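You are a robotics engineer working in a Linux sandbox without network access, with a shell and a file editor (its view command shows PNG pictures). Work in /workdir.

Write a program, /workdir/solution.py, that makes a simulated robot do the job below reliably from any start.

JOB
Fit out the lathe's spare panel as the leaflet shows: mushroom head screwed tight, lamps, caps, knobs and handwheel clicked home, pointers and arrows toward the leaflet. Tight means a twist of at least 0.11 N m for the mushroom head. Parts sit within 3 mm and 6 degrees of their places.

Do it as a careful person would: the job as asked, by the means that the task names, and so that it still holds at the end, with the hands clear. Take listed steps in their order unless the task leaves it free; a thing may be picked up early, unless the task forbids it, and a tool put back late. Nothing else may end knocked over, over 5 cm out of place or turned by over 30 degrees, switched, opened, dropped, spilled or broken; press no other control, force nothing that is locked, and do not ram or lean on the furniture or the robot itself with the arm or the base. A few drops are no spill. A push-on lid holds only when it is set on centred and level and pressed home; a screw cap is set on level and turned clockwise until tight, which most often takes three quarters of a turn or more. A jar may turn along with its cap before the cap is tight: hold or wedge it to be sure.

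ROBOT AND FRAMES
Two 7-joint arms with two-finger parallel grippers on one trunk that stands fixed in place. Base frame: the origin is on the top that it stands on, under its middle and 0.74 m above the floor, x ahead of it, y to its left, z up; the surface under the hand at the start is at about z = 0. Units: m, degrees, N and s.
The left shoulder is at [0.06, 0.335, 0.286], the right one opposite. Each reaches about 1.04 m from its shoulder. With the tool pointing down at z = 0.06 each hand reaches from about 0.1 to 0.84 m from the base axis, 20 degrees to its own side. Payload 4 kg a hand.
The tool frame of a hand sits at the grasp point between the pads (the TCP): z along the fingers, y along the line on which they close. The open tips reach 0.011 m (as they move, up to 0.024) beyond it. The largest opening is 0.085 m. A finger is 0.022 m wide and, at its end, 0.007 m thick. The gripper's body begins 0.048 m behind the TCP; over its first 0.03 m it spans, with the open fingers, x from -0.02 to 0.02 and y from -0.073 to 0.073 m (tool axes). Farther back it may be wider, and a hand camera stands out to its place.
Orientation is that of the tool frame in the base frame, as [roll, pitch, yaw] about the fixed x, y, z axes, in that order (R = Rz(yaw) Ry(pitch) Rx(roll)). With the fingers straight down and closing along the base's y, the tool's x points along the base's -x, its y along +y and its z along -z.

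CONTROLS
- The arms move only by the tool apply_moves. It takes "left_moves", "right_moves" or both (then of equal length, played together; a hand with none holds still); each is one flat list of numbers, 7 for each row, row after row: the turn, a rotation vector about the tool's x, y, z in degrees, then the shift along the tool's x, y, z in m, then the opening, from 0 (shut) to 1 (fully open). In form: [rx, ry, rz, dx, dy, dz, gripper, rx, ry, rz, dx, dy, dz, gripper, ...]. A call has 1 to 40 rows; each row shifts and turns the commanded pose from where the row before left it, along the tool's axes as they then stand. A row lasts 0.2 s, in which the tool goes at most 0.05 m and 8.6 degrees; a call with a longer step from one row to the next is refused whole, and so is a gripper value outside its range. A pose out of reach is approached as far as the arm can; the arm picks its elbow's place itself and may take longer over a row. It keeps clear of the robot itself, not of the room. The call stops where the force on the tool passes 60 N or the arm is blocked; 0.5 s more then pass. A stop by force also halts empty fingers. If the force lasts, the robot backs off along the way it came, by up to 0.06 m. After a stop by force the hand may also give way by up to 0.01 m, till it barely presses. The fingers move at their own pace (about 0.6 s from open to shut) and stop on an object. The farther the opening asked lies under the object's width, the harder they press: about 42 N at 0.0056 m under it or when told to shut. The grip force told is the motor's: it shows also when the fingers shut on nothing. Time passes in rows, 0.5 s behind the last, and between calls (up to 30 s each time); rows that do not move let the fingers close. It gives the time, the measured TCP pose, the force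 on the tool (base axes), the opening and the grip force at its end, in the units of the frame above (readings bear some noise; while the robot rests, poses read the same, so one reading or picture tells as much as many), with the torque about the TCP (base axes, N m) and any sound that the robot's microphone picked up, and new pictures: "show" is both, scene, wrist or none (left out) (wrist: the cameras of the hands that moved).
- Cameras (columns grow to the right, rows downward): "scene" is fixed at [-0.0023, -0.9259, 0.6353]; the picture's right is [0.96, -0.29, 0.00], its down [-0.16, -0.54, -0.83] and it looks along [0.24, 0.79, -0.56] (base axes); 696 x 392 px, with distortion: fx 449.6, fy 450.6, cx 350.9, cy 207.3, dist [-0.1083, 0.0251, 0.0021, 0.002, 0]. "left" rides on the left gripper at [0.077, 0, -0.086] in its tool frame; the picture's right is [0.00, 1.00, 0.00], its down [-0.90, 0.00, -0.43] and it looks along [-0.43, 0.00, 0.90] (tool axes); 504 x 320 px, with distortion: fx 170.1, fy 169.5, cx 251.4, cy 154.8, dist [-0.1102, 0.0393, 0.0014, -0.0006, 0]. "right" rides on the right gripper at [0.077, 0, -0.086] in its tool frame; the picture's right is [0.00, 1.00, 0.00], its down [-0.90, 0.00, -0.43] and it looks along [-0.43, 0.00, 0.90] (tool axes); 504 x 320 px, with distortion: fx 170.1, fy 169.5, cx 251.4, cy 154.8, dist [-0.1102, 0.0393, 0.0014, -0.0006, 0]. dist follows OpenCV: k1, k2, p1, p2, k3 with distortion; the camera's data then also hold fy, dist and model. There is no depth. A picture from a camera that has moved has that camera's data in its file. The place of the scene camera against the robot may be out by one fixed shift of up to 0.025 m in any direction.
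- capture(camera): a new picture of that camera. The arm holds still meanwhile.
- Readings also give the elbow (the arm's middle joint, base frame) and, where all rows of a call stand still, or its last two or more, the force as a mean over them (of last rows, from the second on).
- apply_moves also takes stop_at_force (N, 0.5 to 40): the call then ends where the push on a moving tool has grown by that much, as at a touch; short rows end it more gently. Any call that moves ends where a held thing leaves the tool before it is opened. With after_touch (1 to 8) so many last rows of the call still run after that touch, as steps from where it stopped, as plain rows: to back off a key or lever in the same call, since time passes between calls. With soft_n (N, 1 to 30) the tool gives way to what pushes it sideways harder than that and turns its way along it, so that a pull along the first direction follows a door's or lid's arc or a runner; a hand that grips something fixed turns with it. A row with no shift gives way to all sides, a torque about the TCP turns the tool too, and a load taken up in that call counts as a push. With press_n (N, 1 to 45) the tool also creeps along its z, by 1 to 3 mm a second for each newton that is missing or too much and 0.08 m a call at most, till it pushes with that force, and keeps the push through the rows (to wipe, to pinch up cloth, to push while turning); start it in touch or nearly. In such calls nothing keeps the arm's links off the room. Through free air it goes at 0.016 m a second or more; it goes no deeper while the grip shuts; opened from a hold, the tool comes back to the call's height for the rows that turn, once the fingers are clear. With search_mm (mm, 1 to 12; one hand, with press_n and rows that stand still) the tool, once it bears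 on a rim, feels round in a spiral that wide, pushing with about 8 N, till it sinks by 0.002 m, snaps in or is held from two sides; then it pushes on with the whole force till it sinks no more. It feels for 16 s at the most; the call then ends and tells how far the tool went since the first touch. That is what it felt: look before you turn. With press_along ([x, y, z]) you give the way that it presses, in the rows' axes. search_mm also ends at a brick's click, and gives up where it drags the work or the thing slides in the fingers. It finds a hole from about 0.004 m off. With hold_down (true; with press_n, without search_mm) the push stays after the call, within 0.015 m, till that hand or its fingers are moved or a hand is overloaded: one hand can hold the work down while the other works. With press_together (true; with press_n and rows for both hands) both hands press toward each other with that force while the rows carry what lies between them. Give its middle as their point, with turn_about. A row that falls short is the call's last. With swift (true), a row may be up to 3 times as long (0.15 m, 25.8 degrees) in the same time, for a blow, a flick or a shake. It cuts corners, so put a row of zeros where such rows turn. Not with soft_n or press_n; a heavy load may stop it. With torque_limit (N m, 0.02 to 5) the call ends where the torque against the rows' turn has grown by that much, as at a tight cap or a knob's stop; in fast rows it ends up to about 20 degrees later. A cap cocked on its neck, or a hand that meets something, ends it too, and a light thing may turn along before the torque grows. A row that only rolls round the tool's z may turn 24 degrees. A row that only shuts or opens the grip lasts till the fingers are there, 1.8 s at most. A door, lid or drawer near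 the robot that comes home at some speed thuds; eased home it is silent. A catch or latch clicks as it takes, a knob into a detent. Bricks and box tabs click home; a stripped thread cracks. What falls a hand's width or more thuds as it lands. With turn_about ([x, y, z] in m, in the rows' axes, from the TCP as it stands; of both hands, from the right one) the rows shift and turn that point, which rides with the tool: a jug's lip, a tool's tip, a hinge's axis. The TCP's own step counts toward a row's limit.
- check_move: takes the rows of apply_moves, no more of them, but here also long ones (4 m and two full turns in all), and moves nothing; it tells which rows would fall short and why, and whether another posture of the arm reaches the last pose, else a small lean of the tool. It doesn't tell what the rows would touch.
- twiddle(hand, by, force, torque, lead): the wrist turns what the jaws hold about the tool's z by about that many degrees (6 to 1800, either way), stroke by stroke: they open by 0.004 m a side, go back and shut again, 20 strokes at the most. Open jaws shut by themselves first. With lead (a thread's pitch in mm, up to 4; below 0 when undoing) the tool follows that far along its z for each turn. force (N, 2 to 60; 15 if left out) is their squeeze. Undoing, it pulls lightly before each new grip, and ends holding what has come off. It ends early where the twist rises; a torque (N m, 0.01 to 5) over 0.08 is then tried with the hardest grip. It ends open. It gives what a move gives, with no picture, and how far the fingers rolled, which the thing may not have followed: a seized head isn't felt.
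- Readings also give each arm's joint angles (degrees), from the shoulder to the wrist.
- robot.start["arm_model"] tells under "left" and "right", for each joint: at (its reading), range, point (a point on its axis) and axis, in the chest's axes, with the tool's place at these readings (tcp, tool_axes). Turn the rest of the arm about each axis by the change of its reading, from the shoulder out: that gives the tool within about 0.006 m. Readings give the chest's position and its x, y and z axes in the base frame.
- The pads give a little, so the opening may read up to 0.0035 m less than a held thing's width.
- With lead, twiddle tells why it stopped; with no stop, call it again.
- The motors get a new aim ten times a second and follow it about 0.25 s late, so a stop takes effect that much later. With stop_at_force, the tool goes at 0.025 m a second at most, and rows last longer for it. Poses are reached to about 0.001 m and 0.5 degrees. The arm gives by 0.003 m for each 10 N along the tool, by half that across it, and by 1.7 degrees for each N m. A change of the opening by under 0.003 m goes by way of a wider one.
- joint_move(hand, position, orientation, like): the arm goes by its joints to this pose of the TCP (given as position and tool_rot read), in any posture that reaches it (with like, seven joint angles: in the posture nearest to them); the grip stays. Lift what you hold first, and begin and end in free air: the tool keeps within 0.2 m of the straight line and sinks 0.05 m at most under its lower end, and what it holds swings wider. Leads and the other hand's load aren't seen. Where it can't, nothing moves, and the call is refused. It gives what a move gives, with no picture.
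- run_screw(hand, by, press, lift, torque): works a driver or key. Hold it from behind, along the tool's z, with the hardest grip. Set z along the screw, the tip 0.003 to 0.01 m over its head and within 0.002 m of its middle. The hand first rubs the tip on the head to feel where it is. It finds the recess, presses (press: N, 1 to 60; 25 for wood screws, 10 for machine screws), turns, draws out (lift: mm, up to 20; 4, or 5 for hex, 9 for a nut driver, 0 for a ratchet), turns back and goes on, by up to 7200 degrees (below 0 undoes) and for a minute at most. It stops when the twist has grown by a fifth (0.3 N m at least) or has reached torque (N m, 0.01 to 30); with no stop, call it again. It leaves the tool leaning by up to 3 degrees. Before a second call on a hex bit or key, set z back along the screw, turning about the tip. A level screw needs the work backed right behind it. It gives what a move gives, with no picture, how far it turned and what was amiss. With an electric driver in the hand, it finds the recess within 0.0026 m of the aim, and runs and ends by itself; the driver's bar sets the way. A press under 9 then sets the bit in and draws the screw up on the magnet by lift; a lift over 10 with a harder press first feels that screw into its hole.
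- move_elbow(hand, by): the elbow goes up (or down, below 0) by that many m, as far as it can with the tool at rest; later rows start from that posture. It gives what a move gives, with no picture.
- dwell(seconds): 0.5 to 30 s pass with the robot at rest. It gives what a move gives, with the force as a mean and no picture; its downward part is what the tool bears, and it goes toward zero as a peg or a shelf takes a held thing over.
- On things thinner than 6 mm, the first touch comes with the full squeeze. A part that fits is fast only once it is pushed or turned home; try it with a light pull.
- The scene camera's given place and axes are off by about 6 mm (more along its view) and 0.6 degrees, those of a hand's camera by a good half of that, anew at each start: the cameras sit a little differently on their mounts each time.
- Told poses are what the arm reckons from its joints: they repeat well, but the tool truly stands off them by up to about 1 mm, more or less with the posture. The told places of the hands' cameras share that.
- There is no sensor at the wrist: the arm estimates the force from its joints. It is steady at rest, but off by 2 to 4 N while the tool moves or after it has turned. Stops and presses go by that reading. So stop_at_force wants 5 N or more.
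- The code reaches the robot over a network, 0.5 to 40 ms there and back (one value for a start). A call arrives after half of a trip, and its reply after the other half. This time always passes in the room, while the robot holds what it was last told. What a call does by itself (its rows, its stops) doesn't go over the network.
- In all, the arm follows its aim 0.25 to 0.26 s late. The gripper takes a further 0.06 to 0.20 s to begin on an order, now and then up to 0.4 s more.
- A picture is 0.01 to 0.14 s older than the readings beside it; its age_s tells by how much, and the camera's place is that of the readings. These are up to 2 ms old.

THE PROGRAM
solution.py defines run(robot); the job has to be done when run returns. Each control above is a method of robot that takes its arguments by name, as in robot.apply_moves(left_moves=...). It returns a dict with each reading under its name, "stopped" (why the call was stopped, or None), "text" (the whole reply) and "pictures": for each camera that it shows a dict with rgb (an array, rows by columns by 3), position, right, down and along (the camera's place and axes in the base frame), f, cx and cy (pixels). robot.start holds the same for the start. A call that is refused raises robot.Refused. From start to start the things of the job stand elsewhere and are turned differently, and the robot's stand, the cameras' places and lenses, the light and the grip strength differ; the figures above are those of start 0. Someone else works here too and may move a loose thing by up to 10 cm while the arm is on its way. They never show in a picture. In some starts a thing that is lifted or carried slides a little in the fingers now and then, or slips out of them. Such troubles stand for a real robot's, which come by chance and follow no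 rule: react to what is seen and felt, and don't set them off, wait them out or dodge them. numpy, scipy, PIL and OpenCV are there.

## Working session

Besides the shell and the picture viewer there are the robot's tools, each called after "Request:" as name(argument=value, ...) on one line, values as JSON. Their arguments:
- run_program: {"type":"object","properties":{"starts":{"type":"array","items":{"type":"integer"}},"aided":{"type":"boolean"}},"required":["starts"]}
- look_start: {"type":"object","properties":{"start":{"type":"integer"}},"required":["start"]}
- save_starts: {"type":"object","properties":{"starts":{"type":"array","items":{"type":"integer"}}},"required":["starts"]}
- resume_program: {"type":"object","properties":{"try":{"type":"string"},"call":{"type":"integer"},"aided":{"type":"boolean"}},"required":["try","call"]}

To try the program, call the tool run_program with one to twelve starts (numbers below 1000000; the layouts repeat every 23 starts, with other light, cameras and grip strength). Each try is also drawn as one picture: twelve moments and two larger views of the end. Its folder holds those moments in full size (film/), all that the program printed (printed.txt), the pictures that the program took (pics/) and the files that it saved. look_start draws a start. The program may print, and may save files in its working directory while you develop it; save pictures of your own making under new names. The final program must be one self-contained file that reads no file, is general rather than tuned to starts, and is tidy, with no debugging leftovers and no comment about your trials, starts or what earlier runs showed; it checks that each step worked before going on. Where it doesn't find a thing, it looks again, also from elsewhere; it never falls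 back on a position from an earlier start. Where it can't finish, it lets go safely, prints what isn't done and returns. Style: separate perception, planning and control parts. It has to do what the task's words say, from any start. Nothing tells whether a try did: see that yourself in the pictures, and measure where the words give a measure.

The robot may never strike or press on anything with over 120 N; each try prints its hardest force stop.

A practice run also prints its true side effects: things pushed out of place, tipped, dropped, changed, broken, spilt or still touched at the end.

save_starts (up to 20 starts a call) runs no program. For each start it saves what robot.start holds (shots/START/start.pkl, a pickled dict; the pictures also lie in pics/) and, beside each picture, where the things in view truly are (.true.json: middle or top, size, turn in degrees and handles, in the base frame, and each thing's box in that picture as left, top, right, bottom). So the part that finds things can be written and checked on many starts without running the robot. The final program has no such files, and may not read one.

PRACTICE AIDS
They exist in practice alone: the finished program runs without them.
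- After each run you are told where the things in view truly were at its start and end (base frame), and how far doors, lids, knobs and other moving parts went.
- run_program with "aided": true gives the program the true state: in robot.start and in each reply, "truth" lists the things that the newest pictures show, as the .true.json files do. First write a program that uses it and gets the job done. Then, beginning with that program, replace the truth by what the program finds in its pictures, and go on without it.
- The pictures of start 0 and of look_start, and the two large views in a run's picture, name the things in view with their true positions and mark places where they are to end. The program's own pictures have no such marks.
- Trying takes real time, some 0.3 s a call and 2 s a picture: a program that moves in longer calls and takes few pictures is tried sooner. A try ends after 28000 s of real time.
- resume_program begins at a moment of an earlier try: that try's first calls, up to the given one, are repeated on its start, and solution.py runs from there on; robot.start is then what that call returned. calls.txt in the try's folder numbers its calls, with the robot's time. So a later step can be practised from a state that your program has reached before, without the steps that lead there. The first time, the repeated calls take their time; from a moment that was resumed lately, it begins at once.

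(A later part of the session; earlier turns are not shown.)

```bash
cd /workdir && cat src/p6_job.py
```

```text
# ======================================================================================
# The job
# ======================================================================================

class Scout:
    """Moves the cameras about to find the panel, the leaflet and the parts."""

    def __init__(self, bench, planner, rig):
        self.bench, self.planner, self.rig = bench, planner, rig
        self.views = {}
        self.mislaid = {}          # for each kind that was moved or lost: where it was last seen
        self.dismissed = []        # what the present search has looked at in vain

    def look(self, hand, sought=None):
        return self.study(hand.look(), sought)

    def study(self, view, sought=None):
        self.bench.update(*find_parts(view, self.bench, self.planner.screens(), sought))
        return view

    def look_from(self, side, pose, sought=None):
        hand = self.ready(side)
        hand.fingers = MAX_OPENING
        self.rig.reach(hand, pose)
        return self.look(hand, sought)

    def find_furniture(self, pictures):
        hands = self.rig.hands.values()
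        self.views = {hand.side: View(pictures[hand.side], hand.tool, hand.opening, hand.mount) for hand in hands}
        views = list(self.views.values())
        for hand in hands:
            hand.lift(max(HIGH + 0.02 - hand.aim[2, 3], 0.0))
        lookouts = [(0.36, 0.26, 0), (0.52, 0.24, 0), (0.4, 0.24, -80), (0.36, 0.17, 50), (0.34, 0.28, -140)]
        for (x, y, yaw), hand in itertools.product(lookouts, sorted(hands, key=lambda hand: abs(hand.aim[1, 3]))):
            sign = 1 if hand.side == "left" else -1
            with suppress(Setback):
                self.rig.reach(hand, shift(x, sign * y, HIGH + 0.02) @ turn("z", sign * yaw) @ DOWN)
                views.append(hand.look())
            if self.bench.panel is None:
                self.bench.panel = find_panel(views[-3:])
            if self.bench.panel is not None:
                self.bench.leaflet = find_leaflet(views, self.bench.panel)
            if self.bench.leaflet is not None:
                break
        if self.bench.panel is None:
            raise Setback("the panel is nowhere to be seen")

    def calibrate(self, hand):
        """Measures where the hand's camera sits, and with it where the panel is for this hand."""
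        hand.fingers = MAX_OPENING
        views = []
        for pose in self.planner.calibration_poses(hand.side):
            with suppress(Setback):
                self.rig.reach(hand, pose)
                views.append(hand.look())
        mount = calibrate(views, self.bench.panel, self.bench.hides_panel) if len(views) > 1 else None
        if mount is None:
            afresh = find_panel(views)
            if afresh is not None and not self.bench.fitted:
                self.bench.panel = afresh
            raise Setback(f"the {hand.side} camera does not make out the panel")
        hand.mount, self.bench.panel = mount, mount.panel
        for view in views:
            self.study(view.moved(view.tool, mount))

    def ready(self, side):
        """A hand with the bench to itself and its camera measured."""
        hand = self.rig.use(side)
        if hand.mount.panel is None:
            self.calibrate(hand)
        return hand

    @cached_property
    def outlooks(self):
        """Spots where parts may lie, and viewpoints, each with its chance of showing a part at each spot."""
        points, screens = self.bench.spots(), self.planner.screens()
        views = [(side, self.views[side].moved(pose)) for side, pose in self.planner.viewpoints()]
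        return points, [(side, view.tool, 0.9 * view.covers(points, screens)
                         * ramp(np.linalg.norm(points - view.eye, axis=1), 0.38, 0.28)) for side, view in views]

    def survey(self, centre, spread, sought=None):
        """Looks over the bench from around `centre` outward; yields after each look."""
        points, outlooks = self.outlooks
        outlooks = list(outlooks)
        offsets = (points - centre) @ self.bench.panel[:3, :2] / spread
        weights = 0.004 + np.exp(-0.5 * np.sum(offsets ** 2, 1))

        def worth(outlook):
            side, pose, chances = outlook
            return weights @ chances / (1 + 0.5 * distance(self.rig.hands[side].aim, pose) + 0.4 * (side != self.rig.busy))

        for _ in range(min(len(outlooks), 40 if sought else 24)):
            outlooks.sort(key=worth)
            side, pose, chances = outlooks.pop()
            with suppress(Setback):
                self.look_from(side, pose, sought)
                weights *= 1 - chances
            yield True

    def take_stock(self):
        def missing(kind):
            return sum(seat.kind is kind for seat in SEATS) > sum(part.certainty > SURE for part in self.bench.lying_about(kind))

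        looks = self.survey(self.bench.panel[:3, 3], (0.35, 0.2))
        while any(map(missing, KINDS)) and next(looks, False):
            pass

    def examine(self, suspect, seat, shunned):
        """Looks closely at what seems to be a part, from several sides if in doubt; gives what it is, or None."""
        plan = self.planner.plan(suspect, seat, self.rig.busy, shunned)
        side, grasp = (plan.side, suspect.pose @ plan.grasp) if plan else (self.rig.busy, DOWN)
        trusted = suspect.certainty > SURE and suspect.kind not in self.mislaid
        views, eyes, part = [], [], None
        suspect.seen_from = np.inf
        while len(eyes) < 4 and not (part and part.certainty > SURE and len(views) > 2 - trusted):
            lookout = self.planner.lookout(part or suspect, self.views[side], side, grasp, eyes)
            if lookout is None:
                break
            eyes.append((lookout[1] @ CAMERA_IN_TOOL)[:3, 3])
            with suppress(Setback):
                views.append(self.look_from(*lookout))
                there = [other for other in self.bench.loose if other.clashes(suspect)]
                if len(views) == 1 and not there:
                    self.study(views[0], suspect.kind)
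                    return None
                if trusted and there and there[0] is not suspect and there[0].resembles(suspect):
                    return there[0]
                if len(views) > 1:
                    part = identify(views, suspect, self.bench, self.planner.screens())
        if len(views) < 2 and suspect.certainty > SURE:
            return suspect
        self.bench.update([part] if part else [], [suspect])
        if part is None or part.kind is not suspect.kind:
            self.dismissed.append(suspect)
        return part

    def find(self, seat, shunned):
        """A loose part for a seat that a close look has borne out; None if none is to be found."""
        kind, looks, self.dismissed = seat.kind, None, []
        for _ in range(70):
            suspects = [part for part in self.bench.lying_about(kind)
                        if sum(map(part.clashes, self.dismissed)) <= (part.certainty > SURE)]
            if suspects:
                part = self.examine(suspects[0], seat, shunned)
                if part and part.kind is kind:
                    return part
                if suspects[0].certainty > SURE:
                    self.mislaid[kind], looks = suspects[0].centre, None
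            else:
                spread = 0.08 if kind in self.mislaid else 0.3
                looks = looks or self.survey(self.mislaid.get(kind, self.bench.panel[:3, 3]), spread, kind)
                if not next(looks, False):
                    break
        return None


class Carry:
    """One hand's handling of one part, from the grasp to the release."""

    def __init__(self, bench, rig, plan):
        self.bench, self.rig, self.plan = bench, rig, plan
        self.hand, self.kind, self.seat = rig.hands[plan.side], plan.part.kind, plan.seat
        self.held = inverse(plan.grasp)
        self.panel = self.hand.mount.panel
        self.aloft = False

    @property
    def pose(self):
        return self.hand.tool @ self.held

    @property
    def proud(self):
        """How many millimetres the part stands above its place."""
        return (self.pose[2, 3] - self.seat.pose(self.panel)[2, 3]) / MM

    @property
    def gripped(self):
        return abs(self.hand.opening - self.plan.grip.width) < 3.5 * MM

    def check_grip(self):
        if not self.gripped:
            raise Setback(f"the fingers do not have the {self.kind.name}")

    def come_near(self):
        self.hand.set_fingers(self.plan.grip.opening)
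        self.rig.reach(self.hand, raised(self.plan.part.pose @ self.plan.grasp, HOVER))

    def take(self):
        hand, plan = self.hand, self.plan
        goal = plan.part.pose @ plan.grasp
        hand.move(raised(goal, 0.035))
        if not hand.feel_toward(goal, 0.004, slack=2.5 * MM):
            raise Setback(f"the fingers met something beside the {self.kind.name}")
        hand.set_fingers(0)
        self.check_grip()
        self.held = inverse(hand.tool) @ plan.part.pose
        self.held[1, 3] = inverse(plan.grasp)[1, 3]
        if plan.grip.hold.squares or lean(plan.part.pose) > 10:
            self.held[:3, :3] = plan.grasp[:3, :3].T
        if not self.see() and self.seat and self.kind.directed:
            raise Setback(f"the {self.kind.name} no longer lies as it was seen")
        self.aloft = True
        hand.lift(HOVER)

    def see(self):
        """Measures in one picture where the panel is and how the part sits in the fingers; gives whether the part showed."""
        def hidden(points, eye):
            back = inverse(self.pose)
            return self.bench.hides_panel(points, eye) | self.kind.shape.hides(carry(back, points), carry(back, eye), margin=MM)

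        view = self.hand.look()
        held, share = fit_held(view, self.kind, self.held, self.plan.grip.hold.squares, self.aloft)
        if share > 0.3:
            self.held = held
        self.panel = fit_panel(view, self.panel, hidden)
        return self.held is held

    def tool_for(self, target):
        return target @ inverse(self.held)

    def over_seat(self, height):
        twist = heading(self.plan.target) - heading(self.panel) if not self.kind.directed else 0.0
        return self.tool_for(self.seat.pose(self.panel, height) @ turn("z", twist))

    def bring(self, goal):
        self.rig.go(self.hand, goal, carry(self.held, self.kind.shape.corners))

    def line_up(self):
        for _ in range(4):
            self.hand.move(self.over_seat(self.seat.entry + 7))
            self.check_grip()
            self.see()
            goal = self.over_seat(self.seat.entry + 7)
            if distance(self.hand.tool, goal) < 1.2 * MM and angle_between(self.hand.tool, goal) < 1.5:
                break
        self.hand.move(self.over_seat(self.seat.entry + 3))

    def lower(self, expected):
        """Lets the part down on its post; gives whether it then stands no more than `expected` proud."""
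        self.line_up()
        self.hand.feel_toward(self.over_seat(self.seat.home - 3), 0.002)
        if self.gripped and self.proud > expected:
            self.hand.press(12, search_mm=4)
        return self.gripped and self.proud <= expected

    def lay(self):
        return self.lower(2.0)

    def click(self):
        self.hand.heard = ""
        if self.lower(3.0):
            for force in (14, 22):
                self.hand.press(force)
                if "snap" in self.hand.heard:
                    break
        return "snap" in self.hand.heard and self.proud < 6

    def screw(self):
        if not self.lower(THREAD_LENGTH + 2.0):
            return False
        self.hand.press(6)
        return True

    def install(self):
        self.bring(raised(self.over_seat(self.seat.home), HOVER))
        for _ in range(3):
            if getattr(self, self.seat.fixing)():
                self.aloft = False
                return
            self.check_grip()
            self.hand.lift(self.over_seat(self.seat.entry + 7)[2, 3] - self.hand.aim[2, 3])
        raise Setback(f"the {self.seat.label} does not go home")

    def set_down(self, target):
        self.bring(raised(self.tool_for(target), HOVER))
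        self.see()
        self.hand.move(raised(self.tool_for(target), 0.012))
        self.hand.feel_toward(raised(self.tool_for(target), -0.001), 0.0015, slack=4 * MM)
        self.hand.play([self.hand.tool] * 2)
        self.aloft = False

    def put_back(self):
        """Sets the part down on the bench as it lay; where no spot can be reached, on whatever is below."""
        part = self.plan.part
        spots = [self.kind.rested(frame(spot[:3, 3], part.pose[:3, :3]), 0.0)
                 for spot in self.rig.planner.free_spots(self.plan.side, part)]
        for spot in spots if part.level else [part.pose] + spots:
            if self.aloft and self.hand.holding:
                with reported():
                    self.set_down(spot)
        if self.aloft and self.hand.holding:
            self.hand.feel_toward(self.tool_for(self.kind.rested(self.pose, 0.0)), 0.004)

    def let_go(self):
        self.hand.set_fingers(max(self.plan.grip.opening, self.hand.opening))
        self.hand.lift(HOVER)


class Job:
    """Fits the parts in the leaflet's order and keeps count of what is done."""

    ATTEMPTS = 8
    TIME_LIMIT = 5000          # seconds after which nothing new is begun

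    def __init__(self, robot):
        self.readings = dict(robot.start)
        self.bench = Bench()
        self.planner = Planner(self.bench, self.readings)
        self.rig = Rig(robot, self.readings, self.planner)
        self.scout = Scout(self.bench, self.planner, self.rig)
        self.done = []
        self.perched = {}          # for a seat: a part that may sit loose on its post
        self.screwed = 0.0         # the degrees by which the mushroom head has been turned on its thread

    def carry_out(self, plan):
        """Takes a part and seats it or sets it down; whatever happens, the hand ends empty."""
        hand, seat, kind = self.scout.ready(plan.side), plan.seat, plan.part.kind
        handling = Carry(self.bench, self.rig, plan)
        handling.come_near()
        self.bench.update([], [plan.part])
        with reported():
            handling.take()
            if seat:
                handling.install()
                self.bench.fitted[seat] = Part(kind, seat.pose(self.bench.panel))
            else:
                handling.set_down(plan.target)
        if handling.aloft:
            handling.put_back()
        left_at = handling.pose
        with reported():
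            handling.let_go()
        view = hand.look()
        if seat in self.bench.fitted and seat.fixing != "screw" and seat_is_empty(view, seat, handling.panel):
            del self.bench.fitted[seat]
        if seat in self.bench.fitted:
            self.scout.study(view)
            return
        self.scout.mislaid[kind], known = left_at[:3, 3], self.bench.lying_about(kind)
        self.scout.study(view, kind)
        turned_up = any(part.certainty > SURE and not any(map(part.clashes, known)) for part in self.bench.lying_about(kind))
        if seat and handling.aloft and not turned_up and np.linalg.norm((left_at - plan.target)[:2, 3]) < 0.012:
            self.perched[seat] = Part(kind, raised(plan.target, 0 if seat.fixing == "lay" else 2 * MM))

    def place(self, seat, shunned):
        """Has one go at bringing a part to its seat, or nearer to it; gives False if there is no such part."""
        part = self.perched.pop(seat, None) or self.scout.find(seat, shunned)
        if part is None:
            return False
        plan = self.planner.plan(part, seat, self.rig.busy, shunned)
        if plan is None:
            self.scout.mislaid[seat.kind] = part.centre
            raise Setback(f"no hand can get at the {part.kind.name}")
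        shunned.append((plan.side, part.pose @ plan.grasp))
        self.carry_out(plan)
        return True

    def tighten(self, seat):
        """Screws a part that stands on its thread down till the twist rises."""
        plan = self.planner.turning_plan(self.bench.fitted[seat], seat, self.rig.busy)
        if plan is None:
            raise Setback(f"no hand has room to turn the {seat.label}")
        hand = self.scout.ready(plan.side)
        hand.fingers = plan.grip.opening
        self.rig.reach(hand, raised(plan.target @ plan.grasp, HOVER))
        panel = fit_panel(hand.look(), hand.mount.panel, self.bench.hides_panel)
        thread, tight = 360 * THREAD_LENGTH / THREAD_PITCH, False
        for _ in range(16):
            height = seat.home + THREAD_LENGTH * ramp(self.screwed, thread, 0)
            hand.glide(next(self.planner.ways(plan.side, hand.aim, seat.pose(panel, height) @ plan.grasp)))
            rolled, tight = hand.screw(120, 2 * TIGHT)
            self.screwed += rolled
            if tight and rolled < 20:
                break
        hand.lift(HOVER)
        self.scout.look(hand)
        if not tight:
            self.perched[seat], self.screwed = self.bench.fitted.pop(seat), 0.0
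            raise Setback(f"the {seat.label} does not take its thread")
        if self.screwed < thread / 2:
            raise Setback(f"the {seat.label} sticks before it is home")

    def fill(self, seat):
        """Gives whether the seat ends with its part made fast."""
        shunned = []
        for _ in range(self.ATTEMPTS):
            if self.readings["time"] > self.TIME_LIMIT:
                break
            with reported():
                if seat not in self.bench.fitted and not self.place(seat, shunned):
                    print(f"No {seat.kind.name} is to be found.")
                    return False
                if seat in self.bench.fitted:
                    if seat.fixing == "screw":
                        self.tighten(seat)
                    return True
        return False

    def do(self):
        with reported():
            self.scout.find_furniture(self.readings["pictures"])
            self.scout.take_stock()
            for seat in SEATS * 2:
                if seat not in self.done and seat.covers in [None, *self.done] and self.fill(seat):
                    self.done.append(seat)
        for hand in self.rig.hands.values():
            with reported():
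                self.rig.park(hand)
        undone = [seat.label for seat in SEATS if seat not in self.done]
        print("Not done: " + ", ".join(undone) if undone else "The panel is fitted out.")


def run(robot):
    Job(robot).do()
```

```bash
cd /workdir && cat src/p0_head.py src/p1_models.py
```

```text
"""Fits out the lathe's spare control panel in the order of the leaflet.

The file has five parts: geometry and models, perception, planning, control and the job itself.
Poses are 4 x 4 matrices in metres; the drawings of the things are given in millimetres.
"""
import copy
import itertools
from contextlib import contextmanager, suppress
from dataclasses import dataclass, field, replace
from functools import cached_property, lru_cache

import cv2
import numpy as np
from scipy.ndimage import maximum_filter
from scipy.spatial import ConvexHull
from scipy.spatial.transform import Rotation

MM = 1e-3
HANDS = ("left", "right")
UP = np.array([0.0, 0.0, 1.0])
DOWN = np.diag([1.0, -1.0, -1.0, 1.0])


# ======================================================================================
# Geometry
# ======================================================================================

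def frame(position=(0, 0, 0), rotation=None):
    pose = np.eye(4)
    pose[:3, 3] = position
    if rotation is not None:
        pose[:3, :3] = rotation
    return pose


def shift(x=0.0, y=0.0, z=0.0):
    return frame((x, y, z))


def spin(vector):
    """The rotation matrix of a rotation vector in radians."""
    return cv2.Rodrigues(np.asarray(vector, float))[0]


def turn(axis, degrees):
    return frame(rotation=spin(np.eye(3)["xyz".index(axis)] * np.radians(degrees)))


def rotation_vector(rotation):
    return Rotation.from_matrix(rotation).as_rotvec()


def angle_between(a, b):
    """The angle in degrees between the orientations of two poses."""
    cosine = (np.sum(a[:3, :3] * b[:3, :3]) - 1) / 2
    return np.degrees(np.arccos(np.clip(cosine, -1, 1)))


def distance(a, b):
    return np.linalg.norm(a[:3, 3] - b[:3, 3])


def inverse(pose):
    return frame(-pose[:3, 3] @ pose[:3, :3], pose[:3, :3].T)


def carry(pose, points):
    return np.asarray(points) @ pose[:3, :3].T + pose[:3, 3]


def raised(pose, height):
    return shift(z=height) @ pose


def heading(pose):
    return np.degrees(np.arctan2(pose[1, 0], pose[0, 0]))


def lean(pose):
    """How far a pose's z axis is from straight up, in degrees."""
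    return np.degrees(np.arccos(np.clip(pose[2, 2], -1, 1)))


def wrap(degrees):
    return (degrees + 180.0) % 360.0 - 180.0


def unit(vectors):
    vectors = np.asarray(vectors, float)
    return vectors / np.maximum(np.linalg.norm(vectors, axis=-1, keepdims=True), 1e-12)


def ramp(values, zero, one):
    """Rises, or falls, from 0 at `zero` to 1 at `one`."""
    return np.clip((values - zero) / (one - zero), 0.0, 1.0)


def circle(radius, x=0.0, y=0.0, sides=32):
    angles = np.arange(sides) * 2 * np.pi / sides
    return np.c_[x + radius * np.cos(angles), y + radius * np.sin(angles)]


def rectangle(width, depth, x=0.0, y=0.0):
    return np.array([[-1, -1], [1, -1], [1, 1], [-1, 1]]) * [width / 2, depth / 2] + [x, y]


def at_height(outline, z):
    return np.c_[outline, np.full(len(outline), float(z))]


def prism(outline, bottom, top):
    return np.vstack([at_height(outline, bottom), at_height(outline, top)])


def turned(*profile, x=0.0, y=0.0):
    """The corner points of a convex turned body with a profile of (radius, height) pairs."""
    return np.vstack([at_height(circle(radius, x, y), z) for radius, z in profile])


def grid(xs, ys, z=0.0):
    return np.stack(np.broadcast_arrays(xs[:, None], ys[None, :], z), -1)


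def along(start, end, spacing):
    """Evenly spread points on a segment, and the length that each stands for."""
    length = np.linalg.norm(end - start)
    count = max(1, int(np.ceil(length / spacing)))
    return start + np.outer((np.arange(count) + 0.5) / count, end - start), length / count


@dataclass
class Mark:
    """An anticlockwise outline on a level face; `tint` is the colour inside less that outside."""
    outline: np.ndarray
    z: float
    tint: tuple = (0, 0, 0)
    facing: int = 1
    weight: float = 1.0

    def depths(self, points):
        """How far inside the outline the points lie; below zero outside."""
        return np.array([cv2.pointPolygonTest(np.float32(self.outline), point, True) for point in points.tolist()])


@dataclass
class Print:
    """Sample points on a part, and how much of a tint each should show when that side faces the camera."""
    points: np.ndarray
    pattern: np.ndarray
    tint: tuple
    facing: int              # 1 for the top, -1 for the underside, 0 for the flank of a part that lies on its side

    @classmethod
    def of(cls, marks):
        corners = np.vstack([mark.outline for mark in marks])
        spots = grid(*(np.arange(low - 3, high + 3.1, 0.8) for low, high in zip(corners.min(0), corners.max(0))))
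        spots = spots.reshape(-1, 3)[:, :2]
        depths = np.max([mark.depths(spots) for mark in marks], axis=0)
        near = depths > -4
        return cls(at_height(spots[near], marks[0].z) * MM, ramp(depths[near], -1, 1), unit(marks[0].tint), marks[0].facing)

    def faces(self, pose, eye):
        if not self.facing:
            return abs(pose[2, 2]) < 0.2
        return self.facing * pose[:3, 2] @ unit(eye - carry(pose, self.points[0])) > 0.3


class Shape:
    """Convex solids and flat marks, broken up into the edge points that a camera can find."""

    def __init__(self, solids, marks=(), tint=(0, 0, 0), spacing=2.0, outlined=None, flanks=()):
        self.solids = [np.asarray(solid, float) * MM for solid in solids]
        self.corners = np.vstack(self.solids)
        self.tint = unit(tint)
        self.marks, self.flanks = marks, flanks
        hulls = [ConvexHull(solid) for solid in self.solids]
        self.planes = [faces_of(solid) for solid in self.solids]
        rows = []
        for owner, hull in enumerate(hulls[:outlined]):
            for start, end, face, other in self._creases(hull):
                points, length = along(start, end, spacing * MM)
                rows += [(p, unit(end - start), face, other, length, owner, np.zeros(3)) for p in points]
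        for mark in marks:
            outline = at_height(mark.outline, mark.z) * MM
            for start, end in zip(outline, np.roll(outline, -1, axis=0)):
                points, length = along(start, end, spacing * MM)
                tangent = unit(end - start)
                rows += [(p, tangent, UP * mark.facing, np.cross(tangent, UP), length * mark.weight, -1,
                          unit(mark.tint)) for p in points]
        (self.points, self.tangents, self.face, self.other,
         self.lengths, self.owner, self.tints) = map(np.array, zip(*rows))

    @cached_property
    def prints(self):
        faces = ([mark for mark in self.marks if mark.facing == facing and any(mark.tint)] for facing in (1, -1))
        return [*self.flanks, *(Print.of(marks) for marks in faces if marks)]

    @staticmethod
    def _creases(hull):
        normals = hull.equations[:, :3]
        for index, neighbours in enumerate(hull.neighbors):
            for corner, other in enumerate(neighbours):
                if other > index and normals[index] @ normals[other] < 0.99999:
                    start, end = hull.points[np.delete(hull.simplices[index], corner)]
                    yield start, end, normals[index], normals[other]

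    def hides(self, points, eye, owner=None, margin=-0.1 * MM):
        """Which points the solids, grown by `margin`, hide from the eye; all in the shape's frame."""
        hidden = np.zeros(len(points), bool)
        for index, planes in enumerate(self.planes):
            blocked = ray_hits(planes, points, eye, margin)
            hidden |= blocked if owner is None else blocked & (owner != index)
        return hidden

    def edges(self, eye):
        """The edges in sight of the eye: points, tangents, outward directions, lengths and tints."""
        sight = unit(eye - self.points)
        first, second = np.sum(self.face * sight, 1), np.sum(self.other * sight, 1)
        is_mark = self.owner < 0
        rim = ~is_mark & (first * second < 0)
        crease = ~is_mark & (np.minimum(first, second) > 0.2) & (np.sum(self.face * self.other, 1) < 0.6)
        keep = np.flatnonzero(rim | crease | (is_mark & (first > 0.25)))
        keep = keep[~self.hides(self.points[keep], eye, self.owner[keep])]
        outward = np.where(is_mark[:, None], self.other,
                           np.abs(second)[:, None] * self.face + np.abs(first)[:, None] * self.other)
        tints = np.where(rim[:, None], self.tint, self.tints)
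        lengths = self.lengths * np.where(crease, 0.4, 1.0)
        return self.points[keep], self.tangents[keep], unit(outward[keep]), lengths[keep], tints[keep]


def faces_of(corners):
    """The planes that bound the convex hull of some points."""
    return np.unique(ConvexHull(corners).equations.round(6), axis=0)


def ray_hits(planes, points, eye, margin):
    """Which of the segments from the points to the eye pass through a convex solid."""
    near = points @ planes[:, :3].T + planes[:, 3] - margin
    far = planes[:, :3] @ eye + planes[:, 3] - margin
    with np.errstate(divide="ignore", invalid="ignore"):
        crossing = near / (near - far)
    enters = np.where(near > 0, np.where(far < 0, crossing, 2.0), 0.0).max(1)
    leaves = np.where((near <= 0) & (far > 0), crossing, 1.0).min(1)
    return enters < leaves


class Solid:
    """An obstacle: a box that is widened by `radius` about its upright and padded all round by `pad`."""

    def __init__(self, pose, half, radius=0.0, pad=0.0):
        self.back, self.half, self.radius, self.pad = inverse(pose), np.asarray(half, float), radius, pad
        extent = np.abs(pose[:3, :3]) @ (self.half + [radius, radius, 0]) + pad
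        self.low, self.high = pose[:3, 3] - extent, pose[:3, 3] + extent

    def gaps(self, points):
        """The distances of points from the surface, below zero inside."""
        x, y, z = np.moveaxis(np.abs(carry(self.back, points)) - self.half, -1, 0)
        across = np.hypot(np.maximum(x, 0), np.maximum(y, 0)) + np.minimum(np.maximum(x, y), 0) - self.radius
        return np.hypot(np.maximum(across, 0), np.maximum(z, 0)) + np.minimum(np.maximum(across, z), 0) - self.pad

    @cached_property
    def corners(self):
        """Points whose hull takes in the solid."""
        rounding = circle(self.radius + self.pad, sides=16)
        outline = np.unique((rectangle(*2 * self.half[:2])[:, None] + rounding).reshape(-1, 2), axis=0)
        return carry(inverse(self.back), prism(outline, -self.half[2] - self.pad, self.half[2] + self.pad))

    @cached_property
    def planes(self):
        return faces_of(self.corners)


def block(pose, low, high, pad=0.0):
    return Solid(pose @ frame(np.add(low, high) / 2), np.subtract(high, low) / 2, pad=pad)


def drum(pose, radius, height):
    return Solid(pose @ shift(z=height / 2), (0, 0, height / 2), radius)


def capsule(start, end, radius):
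    half = np.subtract(end, start) / 2
    rotation = spin(unit(np.cross(UP, half)) * np.arccos(np.clip(unit(half)[2], -1, 1)))
    return Solid(frame(start + half, rotation), (0, 0, np.linalg.norm(half)), pad=radius)


def gaps(points, solids):
    return np.min([solid.gaps(points) for solid in solids], axis=0)


def clearance(centres, radii, solids, most=0.02):
    """The least gap between some spheres and the solids, counted up to `most`."""
    low, high = centres - (radii + most)[:, None], centres + (radii + most)[:, None]
    lowest, highest = low.min(0), high.max(0)
    for solid in solids:
        if np.all(lowest < solid.high) and np.all(highest > solid.low):
            near = np.all((low < solid.high) & (high > solid.low), axis=1)
            most = np.min(solid.gaps(centres[near]) - radii[near], initial=most)
    return most


def screened(points, eye, solids, margin=0.0):
    """Which points the solids, grown by `margin`, hide from the eye."""
    hidden = np.zeros(len(points), bool)
    low, high = np.minimum(points, eye) - margin, np.maximum(points, eye) + margin
    for solid in solids:
        near = np.flatnonzero(~hidden & np.all((low < solid.high) & (high > solid.low), axis=1))
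        if len(near):
            hidden[near] = ray_hits(solid.planes, points[near], eye, margin)
    return hidden


# ======================================================================================
# Models of the parts, the panel, the leaflet and the hand
# ======================================================================================

RED, GREEN, BLUE, YELLOW = (1, -0.5, -0.5), (-0.7, 1, -0.3), (-0.6, -0.4, 1), (0.6, 0.4, -1)
LIGHT, DARK, STEEL = (1, 1, 1), (-1, -1, -1), (-1.5, 0, 1.5)

PANEL_SIZE = (296, 168, 45)
PANEL_TOP = PANEL_SIZE[2] * MM
STOP, MODE, FEED, WHEEL = (-108, 34), (-32, 36), (36, 36), (105, -20)
START, HOLD, JOG, RESET = (-112, -45), (-56, -45), (-4, -45), (42, -45)
BADGE = (107, 66)


def post(place, *profile):
    return turned(*profile, x=place[0], y=place[1])


def panel_shapes():
    """The prints of the bare panel, and the same with its box: origin in the middle of its top, x to the right, y toward the leaflet."""
    marks = [Mark(rectangle(69, 15, *BADGE), 0, (1, 0.9, -0.2)),
             Mark(rectangle(28.6, 28.6, *RESET), 0, (1, 0.9, -0.2)),
             Mark(rectangle(28.6, 28.6, *JOG), 0, (-0.2, 0.1, 1)),
             Mark(circle(20.4, *START), 0, (-0.1, 1, 0)),
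             Mark(circle(20.4, *HOLD), 0, (1, 0, -0.2)),
             Mark(circle(14, *MODE), 0, DARK),
             Mark(circle(14, *FEED), 0, LIGHT)]
    marks += [Mark(np.array([[0, 18], [4.5, 29], [-4.5, 29]]) + place, 0, LIGHT) for place in (MODE, FEED)]
    posts = [post(STOP, (10, 0), (10, 12)), post(STOP, (5, 0), (5, 24)),
             post(WHEEL, (8, 0), (8, 12)), post(WHEEL, (4, 0), (4, 22))]
    posts += [post(place, (10, 0), (10, 11)) for place in (START, HOLD)]
    posts += [post(place, (9, 0), (9, 4), (4, 18)) for place in (MODE, FEED)]
    posts += [prism(rectangle(8, 8, *place), 0, 11) for place in (JOG, RESET)]
    box = prism(rectangle(*PANEL_SIZE[:2]), -PANEL_SIZE[2], -0.2)
    return Shape(posts, marks, outlined=0), Shape([box], marks, DARK, spacing=4.0)


PANEL, PANEL_FROM_AFAR = panel_shapes()


@dataclass(frozen=True)
class Hold:
    """A place where the fingers can take a part, in the part's frame and in millimetres."""
    width: float
    bottom: float            # the lowest that the finger tips may come
    top: float               # the top of the band that the pads bear on
    headings: tuple = tuple(range(0, 360, 10))
    squares: bool = False    # whether the pads turn the part square to them
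    cost: float = 0.0


@dataclass(frozen=True, eq=False)
class Kind:
    """A sort of part: origin in the middle of its underside, pointer or arrow along y."""
    name: str
    colour: str
    shape: Shape
    holds: tuple             # the one round its body comes last
    tumbles: tuple = ()      # the turns from upright after which it lies still
    directed: bool = False
    square: bool = False
    flutes: int = 0          # the grooves round its rim, one of them on its x axis

    @cached_property
    def radius(self):
        return self.shape.corners[:, 0].max()

    @cached_property
    def height(self):
        return self.shape.corners[:, 2].max()

    @property
    def squat(self):
        """Whether its foot is so wide that the part falls back on it from a fair lean."""
        return self.shape.corners[self.shape.corners[:, 2] < MM, 0].max() > self.height / 2

    def centre(self, pose):
        return carry(pose, UP * self.height / 2)

    def rested(self, pose, level):
        """The pose let down, or lifted, till the part touches a level surface."""
        return raised(pose, level - carry(pose, self.shape.corners)[:, 2].min())


def lying(degrees, rolls=(0,)):
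    return tuple(turn("y", degrees) @ turn("z", roll) for roll in rolls)


def bore(outline):
    return Mark(outline, 0, DARK, facing=-1)


def button_cap(colour, tint):
    shape = Shape([turned((14.8, 0), (14.8, 27.4), (13.4, 28.6))], [bore(circle(11.2))], tint)
    return Kind(f"{colour} button cap", colour, shape, (Hold(30, 10, 28),), lying(90) + lying(180))


def key_cap(name, colour, tint, marks):
    body = np.vstack([at_height(rectangle(22, 22), 0), at_height(rectangle(21.4, 21.4), 15)])
    hold = Hold(22, 3, 14, (0, 90, 180, 270), squares=True)
    shape = Shape([body], marks + [bore(rectangle(9, 9))], tint, spacing=1.5)
    return Kind(name, colour, shape, (hold,), lying(90, hold.headings) + lying(180), directed=True, square=True)


def knob(name, tint, line_tint):
    ridge = np.array([[-6, -15.2], [6, -15.2], [6, 4], [2, 16], [-2, 16], [-6, 4]])
    line = Mark(rectangle(2.9, 17, 0, 6.4), 25.7, line_tint, weight=2.0)
    shape = Shape([turned((17, 0), (17, 13)), prism(ridge, 5, 25.7)], [line, bore(circle(5))], tint)
    holds = (Hold(12, 14, 26, (90, 270), squares=True), Hold(34, 2.5, 12, cost=3.0))
    return Kind(name, "grey", shape, holds, lying(90, range(0, 360, 60)) + lying(131, (0, 180)) + lying(180), directed=True)


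STOP_COLLAR = Kind("stop collar", "yellow",
                   Shape([turned((27.8, 0), (27.8, 9.7))], [Mark(circle(11.7), 9.7, weight=2.0)], YELLOW),
                   (Hold(56, 2, 9),), lying(90))
SCALE_RING = Kind("scale ring", "grey",
                  Shape([turned((28.5, 0), (28.5, 10))], [Mark(circle(9), 10, weight=2.0)]),
                  (Hold(58, 2, 9),), lying(90))
MUSHROOM = Kind("mushroom head", "red",
                Shape([turned((9, 10), (20, 12.8), (20, 22.5), (14, 26.6), (6, 27.9)), turned((9, 0), (9, 15))], tint=RED),
                (Hold(40, 10, 22),), lying(49) + lying(90) + lying(180))
LAMP = Kind("pilot lamp", "white",
            Shape([turned((6, 7.6), (6, 18.3), (4.3, 22)), turned((3, 0), (3, 12))], [Mark(circle(4.3), 22, LIGHT)],
                  flanks=[Print(np.outer(np.arange(1, 15, 0.5), UP) * MM, ramp(np.arange(1, 15, 0.5), 8.6, 6.6), STEEL, 0)]),
            (Hold(12, 10.5, 19),), lying(90))
GREEN_CAP, RED_CAP = button_cap("green", GREEN), button_cap("red", RED)
JOG_CAP = key_cap("jog key cap", "blue", BLUE, [Mark(
    np.array([[-2.4, -7.5], [2.4, -7.5], [2.4, -0.5], [6.8, -0.5], [0, 8.5], [-6.8, -0.5], [-2.4, -0.5]]),
    15, (1, 0.8, 0.3), weight=2.0)])
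RESET_CAP = key_cap("reset key cap", "yellow", YELLOW, [
    Mark(np.array([[-6.5, -7], [6.5, -7], [0, 2.5]]), 15, (-1, -1, 0), weight=2.0),
    Mark(rectangle(15, 3, 0, 5.4), 15, (-1, -1, 0), weight=2.0)])
MODE_KNOB, FEED_KNOB = knob("mode knob", DARK, LIGHT), knob("feed knob", (0, 0, 0), DARK)
HANDWHEEL = Kind("handwheel", "grey",
                 Shape([turned((23.5, 0), (23.5, 15), (22.5, 16)), turned((4.1, 5), (4.1, 29), x=15.8)],
                       [Mark(circle(3.9, 15.8), 29, LIGHT, weight=3.0)], DARK),
                 (Hold(48, 4, 16),), lying(90, range(0, 360, 45)) + lying(160, (180,)), directed=True, flutes=24)
RACK = Kind("lamp rack", "grey",
            Shape([prism(rectangle(70, 28), 0, 16), prism(rectangle(114, 22), 0, 3)],
                  [Mark(circle(3.2, x), 16, DARK, weight=2.0) for x in (-20, 20)], spacing=3.0),
            (), directed=True, square=True)
KINDS = (STOP_COLLAR, SCALE_RING, MUSHROOM, LAMP, GREEN_CAP, RED_CAP, JOG_CAP, RESET_CAP, MODE_KNOB, FEED_KNOB,
         HANDWHEEL, RACK)


@dataclass(frozen=True, eq=False)
class Seat:
    """Where a part goes on the panel; heights are those of its underside, in millimetres."""
    label: str
    kind: Kind
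    place: tuple
    entry: float             # where it first meets its post or socket
    home: float
    fixing: str
    covers: "Seat" = None    # the seat that must be filled first, since this part closes it off

    def pose(self, panel, height=None):
        return panel @ frame(np.r_[self.place, self.home if height is None else height] * MM)


def leaflet_steps():
    collar = Seat("stop collar", STOP_COLLAR, STOP, 25, 0, "lay")
    ring = Seat("scale ring", SCALE_RING, WHEEL, 23, 0, "lay")
    start_lamp = Seat("START lamp", LAMP, START, 11, 3, "click")
    hold_lamp = Seat("HOLD lamp", LAMP, HOLD, 11, 3, "click")
    return [collar, ring,
            Seat("mushroom head", MUSHROOM, STOP, 25, 14.2, "screw", collar),
            start_lamp, hold_lamp,
            Seat("START cap", GREEN_CAP, START, 25, 2, "click", start_lamp),
            Seat("HOLD cap", RED_CAP, HOLD, 25, 2, "click", hold_lamp),
            Seat("JOG key cap", JOG_CAP, JOG, 11, 3, "click"),
            Seat("RESET key cap", RESET_CAP, RESET, 11, 3, "click"),
            Seat("MODE knob", MODE_KNOB, MODE, 18, 4, "click"),
            Seat("FEED knob", FEED_KNOB, FEED, 18, 4, "click"),
            Seat("handwheel", HANDWHEEL, WHEEL, 23, 12, "click", ring)]


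SEATS = leaflet_steps()
THREAD_PITCH, THREAD_LENGTH = 1.5, 4.6
TIGHT = 0.11                 # N m

LEAFLET_FACE = shift(y=-0.099) @ turn("x", 60)
LEAFLET_SHEET = (420, 306)
LEAFLET_PICTURES = [rectangle(123, 67, 100, 50), np.array([[-159, 50], [-60, 16], [-46, 66], [-142, 92]]),
                    np.array([[-195, 228], [-118, 203], [-106, 238], [-180, 258]])]
LEAFLET = Shape([prism(rectangle(420, 300, 0, 156), -3, -0.5)], [Mark(p, 0, DARK) for p in LEAFLET_PICTURES],
                spacing=4.0, outlined=0)

MAX_OPENING = 0.085
PAD_HALF_WIDTH = 11
CAMERA_IN_TOOL = frame((0.0768, 0.0, -0.086)) @ turn("z", 90) @ turn("x", -25.47)


def tip_reach(opening):
    """How far the finger tips reach beyond the grasp point; they swing forward as they close."""
    return np.sqrt(0.0572 ** 2 - (0.0372 - (MAX_OPENING - opening) / 2) ** 2) - 0.0327


@lru_cache(maxsize=None)
def hand_solids(opening_mm):
    """The hand in its tool frame: both fingers with their links, the palm, then what lies behind."""
    gap, tip = opening_mm / 2, tip_reach(opening_mm * MM) / MM
    swing = np.radians((85 - opening_mm) * 0.54 - 6)
    knuckle = (31 + 34 * np.cos(swing), -86 + 32 * np.sin(swing))
    sections = [(11, [(gap, tip), (gap + 7, tip), (gap + 9, tip - 38), (gap, tip - 38)]),
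                (14, [(gap, tip - 38), (gap + 10, tip - 37), (gap + 31, tip - 46), (gap + 31, tip - 54), (gap, tip - 54)]),
                (20, [(gap + 1, tip - 48), (gap + 31, tip - 50), (knuckle[0] + 9, knuckle[1] - 3), (36, -96), (7, -82)])]
    fingers = [np.array([(x, side * y, z) for x in (-half, half) for y, z in outline])
               for half, outline in sections for side in (-1, 1)]
    palm = np.vstack([at_height(rectangle(42, 40), -48), turned((38, -80), (43, -105), (39, -140))])
    camera = np.array([(x, y, z) for x, z in ((58, -92), (80, -80), (96, -110), (72, -122)) for y in (-23, 23)])
    return fingers + [palm, camera, prism(rectangle(28, 50, -45), -130, -78),
                      prism(rectangle(50, 96, 60), -198, -124), turned((44, -140), (46, -330))]


@lru_cache(maxsize=None)
def hand_planes(opening_mm):
    """The faces of those solids of the hand that its own camera has in sight."""
    return [faces_of(solid * MM) for solid in hand_solids(opening_mm)[:7]]
```

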